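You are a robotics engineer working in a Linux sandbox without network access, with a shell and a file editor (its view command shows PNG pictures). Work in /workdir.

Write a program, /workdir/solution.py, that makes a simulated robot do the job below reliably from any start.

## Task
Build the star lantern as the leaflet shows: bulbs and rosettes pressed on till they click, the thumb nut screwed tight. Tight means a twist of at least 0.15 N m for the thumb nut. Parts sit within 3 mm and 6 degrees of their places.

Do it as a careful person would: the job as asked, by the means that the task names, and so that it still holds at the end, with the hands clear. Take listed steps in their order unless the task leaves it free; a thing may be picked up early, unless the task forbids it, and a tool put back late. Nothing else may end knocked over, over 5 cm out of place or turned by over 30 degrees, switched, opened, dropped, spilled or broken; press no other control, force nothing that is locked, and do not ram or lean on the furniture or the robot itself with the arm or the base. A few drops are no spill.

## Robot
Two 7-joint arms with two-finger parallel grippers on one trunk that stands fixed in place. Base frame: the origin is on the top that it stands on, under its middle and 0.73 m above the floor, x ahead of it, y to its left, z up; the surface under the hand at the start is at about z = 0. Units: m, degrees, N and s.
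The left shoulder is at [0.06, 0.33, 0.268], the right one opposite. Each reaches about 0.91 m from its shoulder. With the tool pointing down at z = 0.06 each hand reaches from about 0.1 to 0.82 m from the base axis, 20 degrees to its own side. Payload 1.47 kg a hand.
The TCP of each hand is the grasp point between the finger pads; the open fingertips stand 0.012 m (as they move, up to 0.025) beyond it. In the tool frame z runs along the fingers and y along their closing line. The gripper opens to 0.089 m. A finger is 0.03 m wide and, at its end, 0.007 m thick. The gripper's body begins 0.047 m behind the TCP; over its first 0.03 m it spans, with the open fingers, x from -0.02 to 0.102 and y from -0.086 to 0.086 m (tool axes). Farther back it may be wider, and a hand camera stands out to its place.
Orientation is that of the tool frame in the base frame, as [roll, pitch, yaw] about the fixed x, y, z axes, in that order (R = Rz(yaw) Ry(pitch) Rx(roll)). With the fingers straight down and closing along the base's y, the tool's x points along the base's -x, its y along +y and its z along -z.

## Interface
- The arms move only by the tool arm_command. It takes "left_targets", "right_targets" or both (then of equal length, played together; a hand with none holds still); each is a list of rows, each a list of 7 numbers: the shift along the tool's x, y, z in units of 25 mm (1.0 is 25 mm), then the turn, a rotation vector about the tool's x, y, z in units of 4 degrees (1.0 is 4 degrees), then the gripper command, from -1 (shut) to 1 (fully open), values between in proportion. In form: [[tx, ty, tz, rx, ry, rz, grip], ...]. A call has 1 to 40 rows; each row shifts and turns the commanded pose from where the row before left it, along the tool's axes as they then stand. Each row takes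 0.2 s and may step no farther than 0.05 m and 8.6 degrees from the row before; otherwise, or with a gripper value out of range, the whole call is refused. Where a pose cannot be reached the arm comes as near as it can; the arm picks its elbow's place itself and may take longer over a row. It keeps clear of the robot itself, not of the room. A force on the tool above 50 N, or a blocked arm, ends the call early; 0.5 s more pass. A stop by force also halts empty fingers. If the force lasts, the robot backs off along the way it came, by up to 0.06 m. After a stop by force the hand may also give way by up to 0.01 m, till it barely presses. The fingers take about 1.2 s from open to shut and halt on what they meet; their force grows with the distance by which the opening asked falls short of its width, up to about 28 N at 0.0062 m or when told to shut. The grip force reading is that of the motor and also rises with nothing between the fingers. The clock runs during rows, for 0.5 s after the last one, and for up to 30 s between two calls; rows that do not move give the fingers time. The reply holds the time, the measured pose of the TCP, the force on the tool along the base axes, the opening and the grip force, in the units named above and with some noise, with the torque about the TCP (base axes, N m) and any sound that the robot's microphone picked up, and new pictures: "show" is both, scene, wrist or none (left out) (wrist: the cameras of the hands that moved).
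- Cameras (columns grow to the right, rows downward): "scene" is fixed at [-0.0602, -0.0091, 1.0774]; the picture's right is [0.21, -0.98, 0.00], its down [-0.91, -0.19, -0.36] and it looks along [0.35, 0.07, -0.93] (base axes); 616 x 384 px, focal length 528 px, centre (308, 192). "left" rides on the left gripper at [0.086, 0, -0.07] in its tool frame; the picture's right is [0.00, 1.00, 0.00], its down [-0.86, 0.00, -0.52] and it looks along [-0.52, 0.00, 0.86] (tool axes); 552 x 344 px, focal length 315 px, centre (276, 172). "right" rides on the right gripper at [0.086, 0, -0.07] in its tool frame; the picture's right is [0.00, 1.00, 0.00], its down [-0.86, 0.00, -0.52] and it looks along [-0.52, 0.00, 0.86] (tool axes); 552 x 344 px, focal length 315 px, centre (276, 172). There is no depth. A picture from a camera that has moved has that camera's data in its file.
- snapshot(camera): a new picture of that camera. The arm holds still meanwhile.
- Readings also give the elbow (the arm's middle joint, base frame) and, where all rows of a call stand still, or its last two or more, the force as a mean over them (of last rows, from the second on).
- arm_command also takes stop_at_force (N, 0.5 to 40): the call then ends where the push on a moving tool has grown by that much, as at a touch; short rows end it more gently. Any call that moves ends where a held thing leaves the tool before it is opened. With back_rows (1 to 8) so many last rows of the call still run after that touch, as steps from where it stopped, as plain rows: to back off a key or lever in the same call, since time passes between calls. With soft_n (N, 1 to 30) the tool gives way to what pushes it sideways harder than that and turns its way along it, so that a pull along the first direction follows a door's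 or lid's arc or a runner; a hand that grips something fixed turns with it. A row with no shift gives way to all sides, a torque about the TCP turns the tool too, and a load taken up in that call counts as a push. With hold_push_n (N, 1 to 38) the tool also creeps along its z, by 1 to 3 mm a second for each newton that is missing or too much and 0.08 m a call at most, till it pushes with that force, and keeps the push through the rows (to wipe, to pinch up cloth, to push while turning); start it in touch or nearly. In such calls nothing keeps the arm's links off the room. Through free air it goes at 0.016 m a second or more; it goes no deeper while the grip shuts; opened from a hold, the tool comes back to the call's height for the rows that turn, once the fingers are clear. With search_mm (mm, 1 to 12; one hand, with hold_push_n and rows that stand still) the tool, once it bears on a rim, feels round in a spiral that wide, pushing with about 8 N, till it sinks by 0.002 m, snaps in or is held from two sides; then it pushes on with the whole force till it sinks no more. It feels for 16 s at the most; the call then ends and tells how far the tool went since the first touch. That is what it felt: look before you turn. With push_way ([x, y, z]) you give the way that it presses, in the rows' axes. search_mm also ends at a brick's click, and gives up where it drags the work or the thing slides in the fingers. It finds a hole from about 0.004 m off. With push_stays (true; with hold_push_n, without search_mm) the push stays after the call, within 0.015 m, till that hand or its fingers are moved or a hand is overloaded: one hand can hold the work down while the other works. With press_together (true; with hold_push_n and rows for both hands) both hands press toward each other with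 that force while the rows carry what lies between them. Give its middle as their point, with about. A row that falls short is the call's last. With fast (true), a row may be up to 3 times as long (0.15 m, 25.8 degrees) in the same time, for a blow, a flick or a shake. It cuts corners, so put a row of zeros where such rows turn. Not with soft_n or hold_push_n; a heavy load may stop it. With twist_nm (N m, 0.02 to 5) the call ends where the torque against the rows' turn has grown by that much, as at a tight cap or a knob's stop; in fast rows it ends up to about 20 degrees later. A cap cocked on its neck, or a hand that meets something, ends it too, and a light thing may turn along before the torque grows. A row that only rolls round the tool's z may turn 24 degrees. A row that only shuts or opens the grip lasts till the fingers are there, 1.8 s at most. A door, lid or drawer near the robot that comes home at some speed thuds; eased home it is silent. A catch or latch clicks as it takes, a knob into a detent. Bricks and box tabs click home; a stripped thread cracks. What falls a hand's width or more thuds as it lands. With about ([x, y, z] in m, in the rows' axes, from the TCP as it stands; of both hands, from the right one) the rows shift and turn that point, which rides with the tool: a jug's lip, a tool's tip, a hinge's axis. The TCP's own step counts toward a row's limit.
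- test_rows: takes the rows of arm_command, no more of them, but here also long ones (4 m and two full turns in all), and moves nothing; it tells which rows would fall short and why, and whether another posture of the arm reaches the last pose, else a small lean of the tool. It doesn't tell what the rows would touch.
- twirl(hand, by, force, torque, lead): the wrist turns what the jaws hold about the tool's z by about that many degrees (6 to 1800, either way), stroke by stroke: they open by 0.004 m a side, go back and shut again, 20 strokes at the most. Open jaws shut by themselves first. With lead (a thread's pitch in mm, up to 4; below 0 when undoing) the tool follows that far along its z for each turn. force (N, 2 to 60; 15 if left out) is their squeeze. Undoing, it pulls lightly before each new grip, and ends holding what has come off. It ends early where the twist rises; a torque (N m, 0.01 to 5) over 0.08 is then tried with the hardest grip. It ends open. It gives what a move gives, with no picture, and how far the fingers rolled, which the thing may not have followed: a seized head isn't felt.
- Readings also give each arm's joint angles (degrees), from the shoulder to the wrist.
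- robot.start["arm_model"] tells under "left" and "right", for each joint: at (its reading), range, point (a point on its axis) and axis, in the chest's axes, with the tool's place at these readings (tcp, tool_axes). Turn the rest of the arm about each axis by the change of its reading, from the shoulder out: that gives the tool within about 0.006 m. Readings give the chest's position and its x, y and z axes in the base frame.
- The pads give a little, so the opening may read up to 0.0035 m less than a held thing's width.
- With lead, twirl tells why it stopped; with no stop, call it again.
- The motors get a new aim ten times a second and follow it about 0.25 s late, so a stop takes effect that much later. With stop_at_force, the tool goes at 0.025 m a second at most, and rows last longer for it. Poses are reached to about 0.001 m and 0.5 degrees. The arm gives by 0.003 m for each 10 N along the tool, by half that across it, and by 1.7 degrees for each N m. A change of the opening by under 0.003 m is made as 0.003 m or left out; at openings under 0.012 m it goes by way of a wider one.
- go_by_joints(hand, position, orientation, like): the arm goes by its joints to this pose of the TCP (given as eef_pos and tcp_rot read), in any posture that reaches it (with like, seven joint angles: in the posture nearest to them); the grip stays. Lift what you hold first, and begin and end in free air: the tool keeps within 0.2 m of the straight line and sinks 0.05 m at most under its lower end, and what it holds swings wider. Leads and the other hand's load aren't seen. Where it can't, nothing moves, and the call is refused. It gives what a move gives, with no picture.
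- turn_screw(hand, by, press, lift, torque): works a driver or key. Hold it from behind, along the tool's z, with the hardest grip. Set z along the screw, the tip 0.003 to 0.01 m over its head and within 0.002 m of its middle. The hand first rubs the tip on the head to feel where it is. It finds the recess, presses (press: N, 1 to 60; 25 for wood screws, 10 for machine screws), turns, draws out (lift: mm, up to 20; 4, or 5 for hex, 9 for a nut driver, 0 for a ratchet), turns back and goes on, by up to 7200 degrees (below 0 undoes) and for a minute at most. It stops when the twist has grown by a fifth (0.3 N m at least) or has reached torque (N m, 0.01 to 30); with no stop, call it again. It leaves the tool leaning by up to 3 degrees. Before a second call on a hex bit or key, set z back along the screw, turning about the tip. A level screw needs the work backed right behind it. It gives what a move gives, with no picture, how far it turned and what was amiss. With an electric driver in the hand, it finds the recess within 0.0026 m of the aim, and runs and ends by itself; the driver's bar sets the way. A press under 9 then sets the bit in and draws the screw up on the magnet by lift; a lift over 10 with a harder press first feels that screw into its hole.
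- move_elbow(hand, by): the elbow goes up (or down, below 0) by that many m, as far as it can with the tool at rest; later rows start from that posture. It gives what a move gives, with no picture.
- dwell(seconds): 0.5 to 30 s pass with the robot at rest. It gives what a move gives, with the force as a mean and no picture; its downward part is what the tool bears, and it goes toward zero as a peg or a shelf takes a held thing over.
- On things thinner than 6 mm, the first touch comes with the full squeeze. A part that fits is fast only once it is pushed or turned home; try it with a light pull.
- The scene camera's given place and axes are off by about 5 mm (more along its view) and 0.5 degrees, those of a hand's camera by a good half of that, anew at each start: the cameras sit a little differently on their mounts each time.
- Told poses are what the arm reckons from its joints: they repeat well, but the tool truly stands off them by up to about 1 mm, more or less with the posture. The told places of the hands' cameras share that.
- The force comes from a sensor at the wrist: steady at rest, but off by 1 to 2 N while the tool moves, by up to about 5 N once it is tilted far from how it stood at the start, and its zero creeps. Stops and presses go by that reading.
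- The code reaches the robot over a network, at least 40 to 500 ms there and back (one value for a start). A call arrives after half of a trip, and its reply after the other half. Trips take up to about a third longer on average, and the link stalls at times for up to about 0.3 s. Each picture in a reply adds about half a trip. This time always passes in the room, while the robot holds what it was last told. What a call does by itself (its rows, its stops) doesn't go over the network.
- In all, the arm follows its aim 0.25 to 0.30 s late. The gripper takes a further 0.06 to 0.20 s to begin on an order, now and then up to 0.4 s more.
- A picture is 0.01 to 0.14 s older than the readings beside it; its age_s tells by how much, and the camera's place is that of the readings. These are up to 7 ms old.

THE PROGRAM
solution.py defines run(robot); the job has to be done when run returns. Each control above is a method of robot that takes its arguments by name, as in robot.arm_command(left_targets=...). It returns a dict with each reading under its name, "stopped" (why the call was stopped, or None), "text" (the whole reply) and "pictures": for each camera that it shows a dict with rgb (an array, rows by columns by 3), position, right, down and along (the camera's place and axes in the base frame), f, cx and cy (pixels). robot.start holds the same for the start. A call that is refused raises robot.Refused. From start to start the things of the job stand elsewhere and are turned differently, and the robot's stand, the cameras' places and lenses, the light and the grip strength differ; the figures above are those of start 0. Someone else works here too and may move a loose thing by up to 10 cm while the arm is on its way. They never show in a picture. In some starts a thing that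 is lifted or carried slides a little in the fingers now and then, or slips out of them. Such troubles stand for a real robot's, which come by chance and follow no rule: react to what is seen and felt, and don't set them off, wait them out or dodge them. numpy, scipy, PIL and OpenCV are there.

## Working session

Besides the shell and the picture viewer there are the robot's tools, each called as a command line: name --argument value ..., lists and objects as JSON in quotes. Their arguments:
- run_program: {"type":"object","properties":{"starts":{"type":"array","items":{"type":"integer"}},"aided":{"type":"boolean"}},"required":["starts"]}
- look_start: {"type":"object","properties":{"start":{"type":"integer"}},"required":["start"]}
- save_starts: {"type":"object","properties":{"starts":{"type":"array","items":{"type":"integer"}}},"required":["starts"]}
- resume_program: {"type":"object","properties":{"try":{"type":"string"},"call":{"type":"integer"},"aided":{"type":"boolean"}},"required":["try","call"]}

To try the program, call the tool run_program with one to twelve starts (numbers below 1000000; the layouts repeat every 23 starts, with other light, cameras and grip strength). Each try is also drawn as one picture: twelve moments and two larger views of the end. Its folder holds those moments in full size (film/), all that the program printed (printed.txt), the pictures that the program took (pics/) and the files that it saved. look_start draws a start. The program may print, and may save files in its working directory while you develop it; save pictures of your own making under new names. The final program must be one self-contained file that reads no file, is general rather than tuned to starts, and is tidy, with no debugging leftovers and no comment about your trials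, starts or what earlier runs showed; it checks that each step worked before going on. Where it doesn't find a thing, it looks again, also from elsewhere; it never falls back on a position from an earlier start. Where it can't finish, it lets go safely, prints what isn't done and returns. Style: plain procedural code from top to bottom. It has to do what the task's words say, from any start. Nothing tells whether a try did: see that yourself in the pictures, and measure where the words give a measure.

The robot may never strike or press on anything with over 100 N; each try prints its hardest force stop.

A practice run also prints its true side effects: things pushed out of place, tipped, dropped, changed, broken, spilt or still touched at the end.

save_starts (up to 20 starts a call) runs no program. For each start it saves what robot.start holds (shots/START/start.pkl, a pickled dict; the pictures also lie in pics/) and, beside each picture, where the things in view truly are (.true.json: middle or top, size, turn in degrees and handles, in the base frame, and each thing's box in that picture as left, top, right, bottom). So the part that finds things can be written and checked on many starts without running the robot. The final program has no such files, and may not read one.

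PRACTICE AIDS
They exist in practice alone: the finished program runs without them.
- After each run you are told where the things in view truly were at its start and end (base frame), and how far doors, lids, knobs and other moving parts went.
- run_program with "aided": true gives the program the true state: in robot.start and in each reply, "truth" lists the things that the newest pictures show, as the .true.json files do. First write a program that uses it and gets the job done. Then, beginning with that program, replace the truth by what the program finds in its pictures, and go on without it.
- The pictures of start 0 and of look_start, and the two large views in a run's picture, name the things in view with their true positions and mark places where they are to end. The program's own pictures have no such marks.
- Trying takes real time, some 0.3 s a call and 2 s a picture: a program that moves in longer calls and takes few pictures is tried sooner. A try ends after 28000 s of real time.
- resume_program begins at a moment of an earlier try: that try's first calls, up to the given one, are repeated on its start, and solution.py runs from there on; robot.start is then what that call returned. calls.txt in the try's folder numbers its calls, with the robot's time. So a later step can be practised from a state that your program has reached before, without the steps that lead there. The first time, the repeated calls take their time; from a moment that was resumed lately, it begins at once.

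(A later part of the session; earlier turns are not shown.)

```bash
cd /workdir && sed -n 1,62p solution.py; sed -n 1385,1422p solution.py; sed -n 1675,1738p solution.py
```

```text
"""Builds the star lantern: bulbs, star points, rosettes, centre disc and thumb nut, in that order.

Everything is found with the hand cameras, which are first calibrated on the lantern frame.
Lengths are in metres and angles in degrees. A thing's pose is (x, y, z, yaw, pitch, roll) of its foot.
"""
import cv2
import numpy as np
from scipy.optimize import least_squares, minimize
from scipy.spatial import ConvexHull
from scipy.spatial.transform import Rotation as Rot

# ---------------------------------------------------------------- what is known beforehand

SIDE = {'left': 1, 'right': -1}
OTHER = {'left': 'right', 'right': 'left'}
UP = np.array([0., 0, 1])
FULL_OPENING = 0.0888
CAMERA_AT = np.array([0.086, 0, -0.07])
FINGER_WIDTH = 0.03
TRAVEL_HEIGHT = 0.14
TAKING_PLAY, LEAVING_PLAY = 0.011, 0.007  # how much wider than a part the jaws open

FRAME_RADIUS, PLATE_TOP, STUD_TOP, STUD_WIDTH = 0.115, 0.006, 0.058, 0.01
FIRM_HEADING = 19  # the frame's turn against the table at which it bears a press on any seat without skidding
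HANDY_DISTANCE = 0.32  # from the frame's middle to the arms' bases; any nearer, and some seats are out of reach
LEAFLET_WIDTH, LEAFLET_HEIGHT, LEAFLET_LEAN = 0.42, 0.265, 0.153
SOCKET_LENGTH, BULB_LENGTH, FIN_LENGTH = 0.009, 0.018, 0.024
THREAD_PITCH = 0.0013
TWIST_AIMED_AT, TWIST_ACCEPTED = 0.24, 0.2  # N m, both well over the 0.15 that counts as tight

# For each kind of part, in the leaflet's order:
#   profile  (radius, height) pairs of a round part       width   what the jaws close on
#   hold     the fingertips' height over its foot         seat    (radius, bearing, height) on the frame
#   entry    how far over its seat it may first touch     engaged how near its seat it comes once it has found it
#   body     the height up to which it has its colour     clicks  whether it has to be pressed home
KINDS = {
    'bulb': dict(
        count=5, colour='dull green', clicks=True, width=0.014, hold=0.003, seat=(0.048, 0, 0.011), entry=0.006, engaged=0.0038,
        body=SOCKET_LENGTH, profile=[(0.007, 0), (0.007, SOCKET_LENGTH), (0.0066, 0.0132), (0.0051, 0.0157), (0.0025, 0.0178)]),
    'star point': dict(
        count=5, colour='red', clicks=False, width=0.012, hold=0.028, seat=(0.052, 0, 0.006), entry=0.027, engaged=0.0022,
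        body=0.0266, corners=[(-0.038, 0.0095), (-0.0146, 0.0263), (0.0542, 0.0001)], top=0.039),
    'rosette': dict(
        count=5, colour='green', clicks=True, width=0.036, hold=0.003, seat=(0.088, 36, 0.006), entry=0.008, engaged=0.004,
        body=0.012, profile=[(0.0182, 0), (0.019, 0.0111), (0.004, 0.012), (0.004, 0.017)]),
    'centre disc': dict(
        count=1, colour='gold', clicks=False, width=0.054, hold=0.003, seat=(0, 0, 0.0335), entry=0.025, engaged=0.0028,
        body=0.012, profile=[(0.027, 0), (0.027, 0.0107), (0.025, 0.012)]),
    'thumb nut': dict(
        count=1, colour='gold', clicks=False, width=0.026, hold=0.006, seat=(0, 0, 0.0455), entry=0.013, engaged=0.01,
        body=0.023, profile=[(0.0136, 0), (0.0134, 0.018), (0.004, 0.023)]),
}

# ---------------------------------------------------------------- what is learnt while working

LINK = {}    # the robot, its newest readings and the sounds heard
ARM = {}     # for each hand: its kinematics, commanded pose, opening and camera correction
SCENE = {}   # the frame, the leaflet, the loose parts, other things (foreign if there from the first), and the seats that are filled


# ---------------------------------------------------------------- geometry

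# ---------------------------------------------------------------- mounting parts

def handy_shift():
    """The shortest free slide that takes the frame far enough from the arms' bases, or as far as may be."""
    middle, standing = SCENE['frame'][:3], posts()
    shifts = np.arange(0, 0.12, 0.01)[:, None, None] * toward(np.arange(0, 360, 10))
    places, outside = middle + shifts, standing[np.linalg.norm(standing[:, :2] - middle[:2], axis=1) > FRAME_RADIUS]
    room = (np.linalg.norm(places[..., None, :2] - outside[:, :2], axis=3) - outside[:, 2]).min(2)
    room = np.minimum(room, (SCENE['leaflet'][:3] - places) @ toward(SCENE['leaflet'][3]))
    free = np.logical_and.accumulate(room >= np.minimum(room[0], FRAME_RADIUS + 0.025))
    lack = np.max([HANDY_DISTANCE - np.linalg.norm(places[..., :2] - arm['points'][0, :2], axis=2) for arm in ARM.values()], 0)
    cost = 10 * np.maximum(lack + 0.01 * (lack[0] > 0), 0) + np.linalg.norm(shifts, axis=2)
    return shifts[free][cost[free].argmin()]


def arrange_frame():
    """Turns the frame to its firm heading and slides it within reach, holding it by the stud and leaning it a little on its rim."""
    for _ in range(3):
        frame, table, shift = SCENE['frame'], SCENE['leaflet'][3], handy_shift()
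        turn, height = wrap(5 * (table + FIRM_HEADING - frame[3])) / 5, STUD_TOP / 2 + tip_length(STUD_WIDTH)
        stages = ((TRAVEL_HEIGHT, -turn / 2), (height, -turn / 2), (height + 0.002, -turn / 2), (height + 0.002, turn / 2))
        plan = (abs(turn) > 2.5 or shift.any()) and begin([
            dict(hand=hand, opening=0.025, cost=0,
                 poses=[(np.r_[frame[:2], z], turned(table + yaw, 0, -1.5) @ pointing(heading)) for z, yaw in stages])
            for hand in SIDE for heading in (0, 180)])
        if not plan:
            return
        hand = plan['hand']
        if track_frame(look(hand)) and glide(hand, *plan['poses'][1], step=0.015):
            if abs(set_opening(hand, 0) - STUD_WIDTH) < 0.003:
                lifted, (p, R) = plan['poses'][2:]
                glide(hand, *lifted)
                glide(hand, p + shift, R, step=0.008)
                SCENE['frame'][:4] += [*shift, turn]
            set_opening(hand, plan['opening'])
        rise(hand)
        refind_frame([hand])

# ---------------------------------------------------------------- the job

def take_next_step(kind):
    """Brings one part of this kind a step nearer to its seat."""
    if kind == 'bulb':
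        arrange_frame()
    if SCENE['lost'] is not None or not loose(kind):
        search(kind)
        return
    part = min(loose(kind), key=lambda part: (len(part['failed']), lying(part['pose']), -part['credit']))
    if len(part['failed']) >= 4:
        count_as_stray(part)
        return
    hand = pick(part)
    if hand and (lying(ARM[hand]['load']['pose']) or ARM[hand]['load']['tilt']):
        set_down(hand)
    elif hand:
        put_on(hand)


def build():
    get_bearings()
    for kind in KINDS:
        for _ in range(15 + 6 * KINDS[kind]['count']):
            take_next_step(kind)
            if not free_seats(kind):
                inspect(kind)
            if not free_seats(kind):
                break
        else:
            raise RuntimeError('a %s will not go on' % kind)


def withdraw(hand):
    """Puts down whatever the hand still holds and parks the arm."""
    try:
        rise(hand)
        if holding(hand):
            set_down(hand)
    except (RuntimeError, LINK['robot'].Refused):
        glide(hand, ARM[hand]['aim'][0] * [1, 1, 0], step=0.005, stop_at_force=3)
        set_opening(hand, LINK['reply'][hand + '_width'] + LEAVING_PLAY)
        rise(hand)
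    travel(hand, parking_posture(hand, 55))


def run(robot):
    start = robot.start
    LINK.update(robot=robot, reply=start, clicks=0)
    SCENE.update(frame=None, leaflet=None, loose=[], others=[], foreign=[], filled=[], missed=[], lost=None, area=[])
    for hand in SIDE:
        model, chest = start['arm_model'][hand], np.array(start['chest position'])
        ARM[hand] = {'at': np.array(model['at']), 'range': np.array(model['range']), 'points': model['point'] + chest,
                     'axes': np.array(model['axis']), 'tcp': model['tcp'] + chest, 'tool axes': np.array(model['tool_axes']).T,
                     'aim': tool_pose(hand), 'opening': FULL_OPENING, 'camera fix': np.zeros(6), 'table height': 0, 'load': None}
        SCENE['area'].append(ARM[hand]['points'][0, :2])
    try:
        build()
        print('The lantern is built; %d clicks were heard.' % LINK['clicks'])
    except (RuntimeError, robot.Refused) as trouble:
        missing = ['%s (%d)' % (kind, len(free_seats(kind))) for kind in KINDS if free_seats(kind)]
        print('Not finished: %s. Not mounted: %s.' % (trouble, ', '.join(missing)))
    for hand in lowest_first():
        withdraw(hand)
```

```bash
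cd /workdir && head -c 300 runs/049_start139/calls.txt; echo; sed -n 1,75p runs/049_start139/calls.txt | cut -c1-200; ls runs | grep -E "start(1|24|47|70|93|116|139)$"
```

```text
1 1.4 s arm_command
2 4.1 s arm_command
3 6.1 s arm_command
4 9.7 s go_by_joints
5 13.5 s go_by_joints
6 13.6 s test_rows
7 14.4 s arm_command
8 16.7 s go_by_joints
9 16.8 s test_rows
10 18.4 s arm_command
11 20.1 s go_by_joints
12 20.2 s test_rows
13 21.0 s arm_command
14 22.5 s go_by_joints
15 22.
1 1.4 s arm_command
2 4.1 s arm_command
3 6.1 s arm_command
4 9.7 s go_by_joints
5 13.5 s go_by_joints
6 13.6 s test_rows
7 14.4 s arm_command
8 16.7 s go_by_joints
9 16.8 s test_rows
10 18.4 s arm_command
11 20.1 s go_by_joints
12 20.2 s test_rows
13 21.0 s arm_command
14 22.5 s go_by_joints
15 22.6 s test_rows
16 23.4 s arm_command
17 25.3 s arm_command
18 28.6 s go_by_joints
19 30.2 s go_by_joints
20 30.3 s test_rows
21 31.1 s arm_command
22 32.8 s go_by_joints
23 32.8 s test_rows
24 33.7 s arm_command
25 35.3 s go_by_joints
26 35.4 s test_rows
27 36.2 s arm_command
28 37.7 s go_by_joints
29 37.8 s test_rows
30 38.6 s arm_command
31 44.6 s go_by_joints
32 44.7 s test_rows
33 45.5 s arm_command
34 47.9 s go_by_joints
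35 48.0 s test_rows
36 48.8 s arm_command
37 51.2 s go_by_joints
38 51.3 s test_rows
39 52.2 s arm_command
40 54.5 s go_by_joints
41 54.6 s test_rows
42 55.4 s arm_command
43 57.7 s go_by_joints
44 57.7 s test_rows
45 58.6 s arm_command
46 62.4 s go_by_joints
47 66.1 s go_by_joints
48 66.2 s test_rows
49 67.0 s arm_command
50 69.5 s go_by_joints
51 69.6 s test_rows
52 70.4 s arm_command
53 72.5 s go_by_joints
54 72.6 s test_rows
55 73.4 s arm_command
56 75.8 s go_by_joints
57 75.9 s test_rows
58 76.7 s arm_command
59 79.0 s go_by_joints
60 79.1 s test_rows
61 79.9 s arm_command
62 84.4 s arm_command
63 85.7 s go_by_joints
64 85.8 s test_rows
65 86.6 s arm_command
66 88.5 s arm_command
67 90.0 s arm_command
68 90.8 s arm_command
69 92.8 s arm_command
70 94.1 s arm_command
71 95.9 s arm_command
72 97.2 s arm_command
73 98.9 s go_by_joints
74 99.0 s test_rows
75 99.8 s arm_command
005_start1
022_start1
023_start1
026_start1
027_start47
029_start1
031_start70
032_start70
033_start93
035_start1
036_start1
038_start116
039_start116
045_start116
046_start116
047_start1
049_start139
```

save_starts --starts '[1,24,47,70,93,116,139,162,185,208,231,254,277,300,323,346,369,392,415,438]'

```text
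shots/1: start.pkl, pics/000_scene.true.json, pics/000_right.true.json, pics/000_left.true.json
shots/24: start.pkl, pics/000_scene.true.json, pics/000_right.true.json, pics/000_left.true.json
shots/47: start.pkl, pics/000_scene.true.json, pics/000_right.true.json, pics/000_left.true.json
shots/70: start.pkl, pics/000_scene.true.json, pics/000_right.true.json, pics/000_left.true.json
shots/93: start.pkl, pics/000_scene.true.json, pics/000_right.true.json, pics/000_left.true.json
shots/116: start.pkl, pics/000_scene.true.json, pics/000_right.true.json, pics/000_left.true.json
shots/139: start.pkl, pics/000_scene.true.json, pics/000_right.true.json, pics/000_left.true.json
shots/162: start.pkl, pics/000_scene.true.json, pics/000_right.true.json, pics/000_left.true.json
shots/185: start.pkl, pics/000_scene.true.json, pics/000_right.true.json, pics/000_left.true.json
shots/208: start.pkl, pics/000_scene.true.json, pics/000_right.true.json, pics/000_left.true.json
shots/231: start.pkl, pics/000_scene.true.json, pics/000_right.true.json, pics/000_left.true.json
shots/254: start.pkl, pics/000_scene.true.json, pics/000_right.true.json, pics/000_left.true.json
shots/277: start.pkl, pics/000_scene.true.json, pics/000_right.true.json, pics/000_left.true.json
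shots/300: start.pkl, pics/000_scene.true.json, pics/000_right.true.json, pics/000_left.true.json
shots/323: start.pkl, pics/000_scene.true.json, pics/000_right.true.json, pics/000_left.true.json
shots/346: start.pkl, pics/000_scene.true.json, pics/000_right.true.json, pics/000_left.true.json
shots/369: start.pkl, pics/000_scene.true.json, pics/000_right.true.json, pics/000_left.true.json
shots/392: start.pkl, pics/000_scene.true.json, pics/000_right.true.json, pics/000_left.true.json
shots/415: start.pkl, pics/000_scene.true.json, pics/000_right.true.json, pics/000_left.true.json
shots/438: start.pkl, pics/000_scene.true.json, pics/000_right.true.json, pics/000_left.true.json
```

```bash
cd /workdir; ls shots | wc -l; ls shots/139 shots/139/pics 2>/dev/null
```

```text
58
shots/139:
pics
start.pkl

shots/139/pics:
000_left.json
000_left.png
000_left.true.json
000_right.json
000_right.png
000_right.true.json
000_scene.json
000_scene.png
000_scene.true.json
```

```bash
cd /workdir && head -c 600 shots/139/pics/000_scene.true.json; echo; cat > t90.py <<'E'
import json,glob,os
for d in sorted(glob.glob('shots/*'),key=lambda s:(int(s.split('/')[1])%23,int(s.split('/')[1]))):
    got={}
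    for f in glob.glob(d+'/pics/*.true.json'):
        j=json.load(open(f))
        items=j if isinstance(j,list) else next(v for v in j.values() if isinstance(v,list))
        for t in items:
            n=t.get('name') or t.get('thing')
            if n in('lantern frame','lantern leaflet','collar','lower pole','slotted hub','hub cover'): got[n]=t
    fr=got.get('lantern frame'); ref=next((got[k] for k in got if k!='lantern frame'),None)
    key=[k for k in (fr or {}) if 'turn' in k]
    s=int(d.split('/')[1])
    print(s%23,s,fr and fr.get('middle'),fr and fr[key[0]],ref and key and ref[key[0]])
E
python3 t90.py
```

```text
{"time_s": 0.0, "things": [{"name": "lantern frame", "centre": [0.272, 0.054, 0.029], "size": [0.23, 0.248, 0.057], "yaw": 176.0, "tilt": 0, "foot_top_z": [0.0, 0.058], "box": [262, 179, 334, 240]}, {"name": "star point", "centre": [0.285, -0.182, 0.019], "size": [0.092, 0.053, 0.038], "yaw": -167.0, "tilt": 0, "foot_top_z": [0.0, 0.039], "box": [357, 193, 373, 220]}, {"name": "star point", "centre": [0.267, -0.282, 0.019], "size": [0.092, 0.053, 0.038], "yaw": 18.0, "tilt": 0, "foot_top_z": [0.0, 0.039], "box": [390, 200, 408, 228]}, {"name": "star point", "centre": [0.384, -0.414, 0.019], "sTraceback (most recent call last):
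  File "/workdir/t90.py", line 13, in <module>
    print(s%23,s,fr and fr.get('middle'),fr and fr[key[0]],ref and key and ref[key[0]])
                                                   ~~~^^^
IndexError: list index out of range
```

```bash
cd /workdir && sed -i "s/'turn' in k/'yaw' in k/; s/fr.get('middle')/fr.get('centre')/" t90.py && python3 t90.py
```

```text
0 0 [0.35, 0.098, 0.029] -84.0 None
0 23 [0.35, 0.098, 0.029] -84.0 -83.0
1 1 [0.272, 0.054, 0.029] 176.0 None
1 24 [0.272, 0.054, 0.029] 176.0 None
1 47 [0.272, 0.054, 0.029] 176.0 None
1 70 [0.272, 0.054, 0.029] 176.0 None
1 93 [0.272, 0.054, 0.029] 176.0 None
1 116 [0.272, 0.054, 0.029] 176.0 -90.0
1 139 [0.272, 0.054, 0.029] 176.0 -90.0
1 162 [0.272, 0.054, 0.029] 176.0 None
1 185 [0.272, 0.054, 0.029] 176.0 None
1 208 [0.272, 0.054, 0.029] 176.0 None
1 231 [0.272, 0.054, 0.029] 176.0 None
1 254 [0.272, 0.054, 0.029] 176.0 None
1 277 [0.272, 0.054, 0.029] 176.0 None
1 300 [0.272, 0.054, 0.029] 176.0 None
1 323 [0.272, 0.054, 0.029] 176.0 None
1 346 [0.272, 0.054, 0.029] 176.0 None
1 369 [0.272, 0.054, 0.029] 176.0 None
1 392 [0.272, 0.054, 0.029] 176.0 None
1 415 [0.272, 0.054, 0.029] 176.0 None
1 438 [0.272, 0.054, 0.029] 176.0 None
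2 2 [0.386, -0.013, 0.029] -88.0 None
2 25 [0.386, -0.013, 0.029] -88.0 None
3 3 [0.292, -0.014, 0.029] -178.0 None
3 26 [0.292, -0.014, 0.029] -178.0 None
4 4 [0.348, -0.034, 0.029] -91.0 None
4 27 [0.348, -0.034, 0.029] -91.0 -91.0
5 5 [0.374, -0.015, 0.029] -87.0 None
5 28 [0.374, -0.015, 0.029] -87.0 None
6 6 [0.356, 0.003, 0.029] -91.0 None
6 29 [0.356, 0.003, 0.029] -91.0 None
7 7 [0.31, -0.084, 0.029] 168.0 -88.0
7 30 [0.31, -0.084, 0.029] 168.0 None
8 8 [0.356, 0.085, 0.029] -86.0 None
8 31 [0.356, 0.085, 0.029] -86.0 None
9 9 [0.368, 0.039, 0.029] -89.0 None
9 32 [0.368, 0.04, 0.029] -89.0 None
10 10 [0.367, 0.02, 0.029] -91.0 None
10 33 [0.367, 0.02, 0.029] -91.0 None
11 11 [0.399, 0.018, 0.029] -90.0 None
11 34 [0.399, 0.018, 0.029] -90.0 None
12 12 [0.36, 0.073, 0.029] -94.0 None
12 35 [0.36, 0.073, 0.029] -94.0 None
13 13 [0.355, -0.006, 0.029] -85.0 None
13 36 [0.355, -0.006, 0.029] -85.0 None
14 14 [0.358, -0.074, 0.029] -96.0 None
14 37 [0.358, -0.074, 0.029] -96.0 None
15 15 [0.388, 0.003, 0.029] -97.0 None
15 38 [0.388, 0.003, 0.029] -97.0 None
16 16 [0.386, 0.025, 0.029] -85.0 None
16 39 [0.386, 0.025, 0.029] -85.0 None
17 17 [0.362, 0.028, 0.029] -89.0 None
18 18 [0.369, -0.054, 0.029] -94.0 None
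19 19 [0.349, -0.024, 0.029] -96.0 None
20 20 [0.361, 0.013, 0.029] -83.0 None
21 21 [0.376, -0.009, 0.029] -96.0 None
22 22 [0.369, 0.066, 0.029] -86.0 -87.0
```

View /workdir/runs/048_start118/film.png

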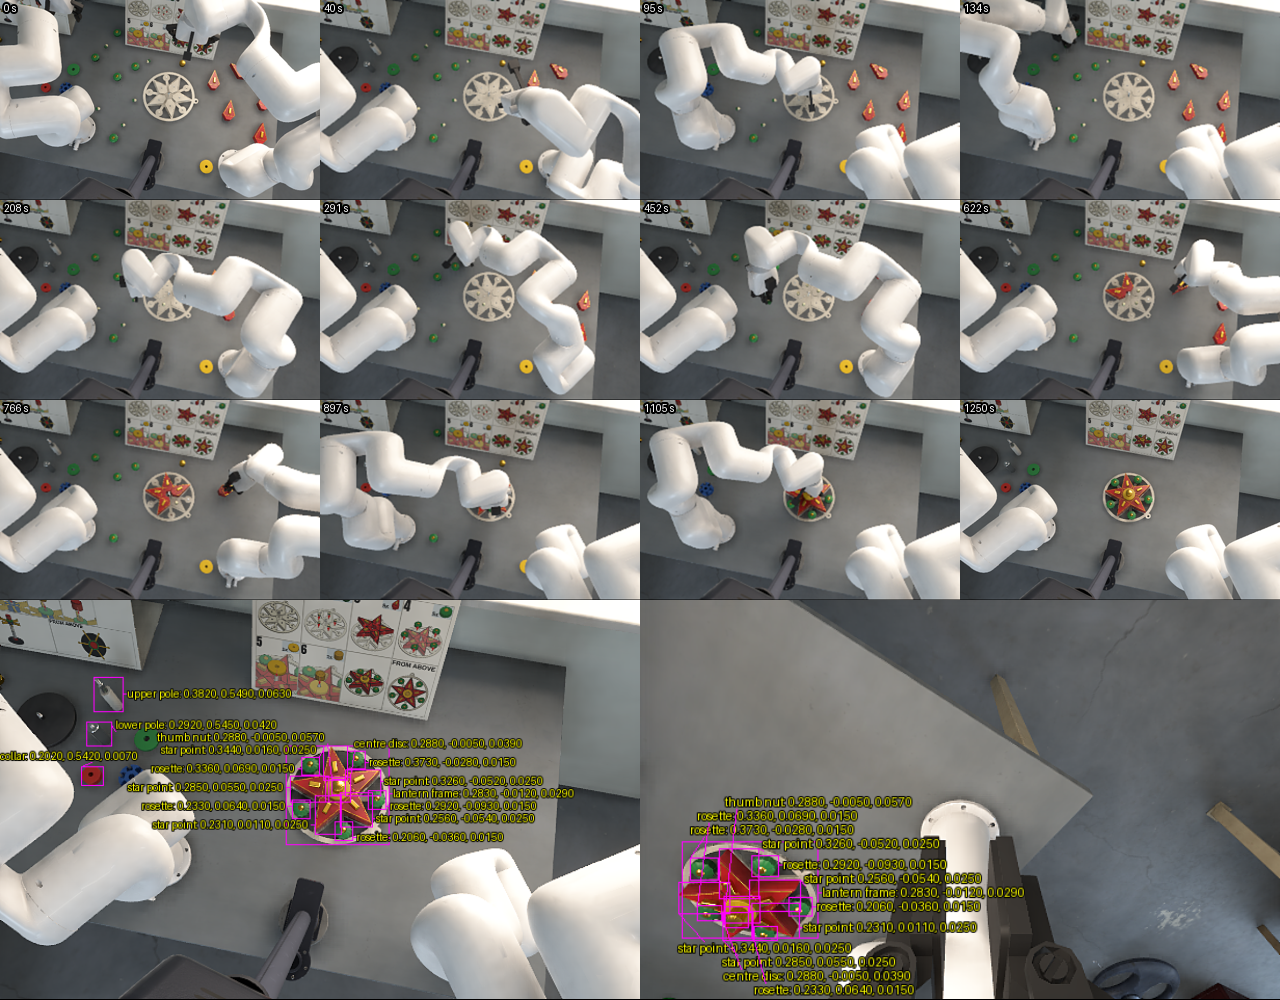

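```bash
cd /workdir && cat runs/048_start118/printed.txt; ls runs/048_start118/film; ls runs/025_* runs/026_* -d; ls runs/025_start*/ | head -30; ls *.py | tr '\n' ' '; cat build.sh
```

```text
A star point has slipped out of the right hand.
The thumb nut is tight: 0.24 N m after 6.09 turns.
The lantern is built; 10 clicks were heard.
00_0s.png
01_40s.png
02_95s.png
03_134s.png
04_208s.png
05_291s.png
06_452s.png
07_622s.png
08_766s.png
09_897s.png
10_1105s.png
11_1250s.png
runs/025_start13
runs/025_start15
runs/025_start16
runs/025_start18
runs/025_start19
runs/025_start20
runs/025_start21
runs/025_start6
runs/026_start1
runs/026_start13
runs/026_start15
runs/026_start18
runs/026_start20
runs/026_start21
runs/026_start3
runs/026_start6
runs/026_start7
runs/025_start13/:
calls.txt
end.pkl
film
film.png
log.txt
out.pkl
pics
printed.txt
solution.py
views0.pkl

runs/025_start15/:
calls.txt
end.pkl
film
film.png
log.txt
out.pkl
pics
printed.txt
solution.py
views0.pkl
views1.pkl

runs/025_start16/:
calls.txt
end.pkl
film
film.png
dev.py e1.py e10.py e11.py e12.py e13.py e14.py e15.py e16.py e17.py e2.py e3.py e4.py e5.py e6.py e7.py e8.py e9.py ed.py ex1.py ex10.py ex11.py ex12.py ex13.py ex14.py ex15.py ex16.py ex17.py ex18.py ex19.py ex2.py ex20.py ex3.py ex4.py ex5.py ex6.py ex7.py ex8.py ex9.py exlib.py kin.py mkres.py mont.py resume.py solution.py stats.py t1.py t10.py t100.py t11.py t12.py t13.py t14.py t15.py t16.py t17.py t18.py t19.py t2.py t20.py t21.py t22.py t23.py t24.py t25.py t26.py t27.py t28.py t29.py t3.py t30.py t31.py t32.py t33.py t34.py t35.py t36.py t37.py t38.py t39.py t4.py t40.py t41.py t42.py t43.py t44.py t45.py t46.py t47.py t48.py t49.py t5.py t50.py t51.py t52.py t53.py t6.py t60.py t61.py t62.py t63.py t64.py t65.py t66.py t67.py t68.py t69.py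 t7.py t70.py t71.py t72.py t73.py t74.py t75.py t76.py t77.py t78.py t79.py t8.py t80.py t81.py t82.py t83.py t84.py t85.py t86.py t87.py t88.py t89.py t9.py t90.py t91.py t92.py t93.py t94.py t95.py t96.py t97.py t98.py t99.py viz.py cd /workdir; cat src/1_head.py src/2_arm.py src/3_vision.py src/4_job.py > solution.py
[ "$1" = dbg ] && cat src/9_debug.py >> solution.py
python3 -c "import solution"
```

```bash
cd /workdir && md5sum solution.py runs/04[89]_start*/solution.py | cut -c1-32 | sort | uniq -c; echo built: $(grep -l "The lantern is built; 10 clicks" runs/04[89]_start*/printed.txt | wc -l) of $(ls -d runs/04[89]_start* | wc -l); grep -H -v -E "lantern is built|nut is tight" runs/04[89]_start*/printed.txt; grep -h -o -E "tight: [0-9.]+" runs/04[89]_start*/printed.txt | sort | uniq -c
```

```text
     24 fbd23dc874687067bc570c272febbb3f
built: 23 of 23
runs/048_start118/printed.txt:A star point has slipped out of the right hand.
runs/048_start127/printed.txt:A thumb nut has slipped out of the right hand.
runs/049_start130/printed.txt:A star point has slipped out of the right hand.
runs/049_start131/printed.txt:A centre disc has slipped out of the right hand.
runs/049_start131/printed.txt:A centre disc has slipped out of the right hand.
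runs/049_start139/printed.txt:A star point has slipped out of the left hand.
     11 tight: 0.24
      4 tight: 0.25
      4 tight: 0.26
      1 tight: 0.27
      2 tight: 0.28
      1 tight: 0.29
```

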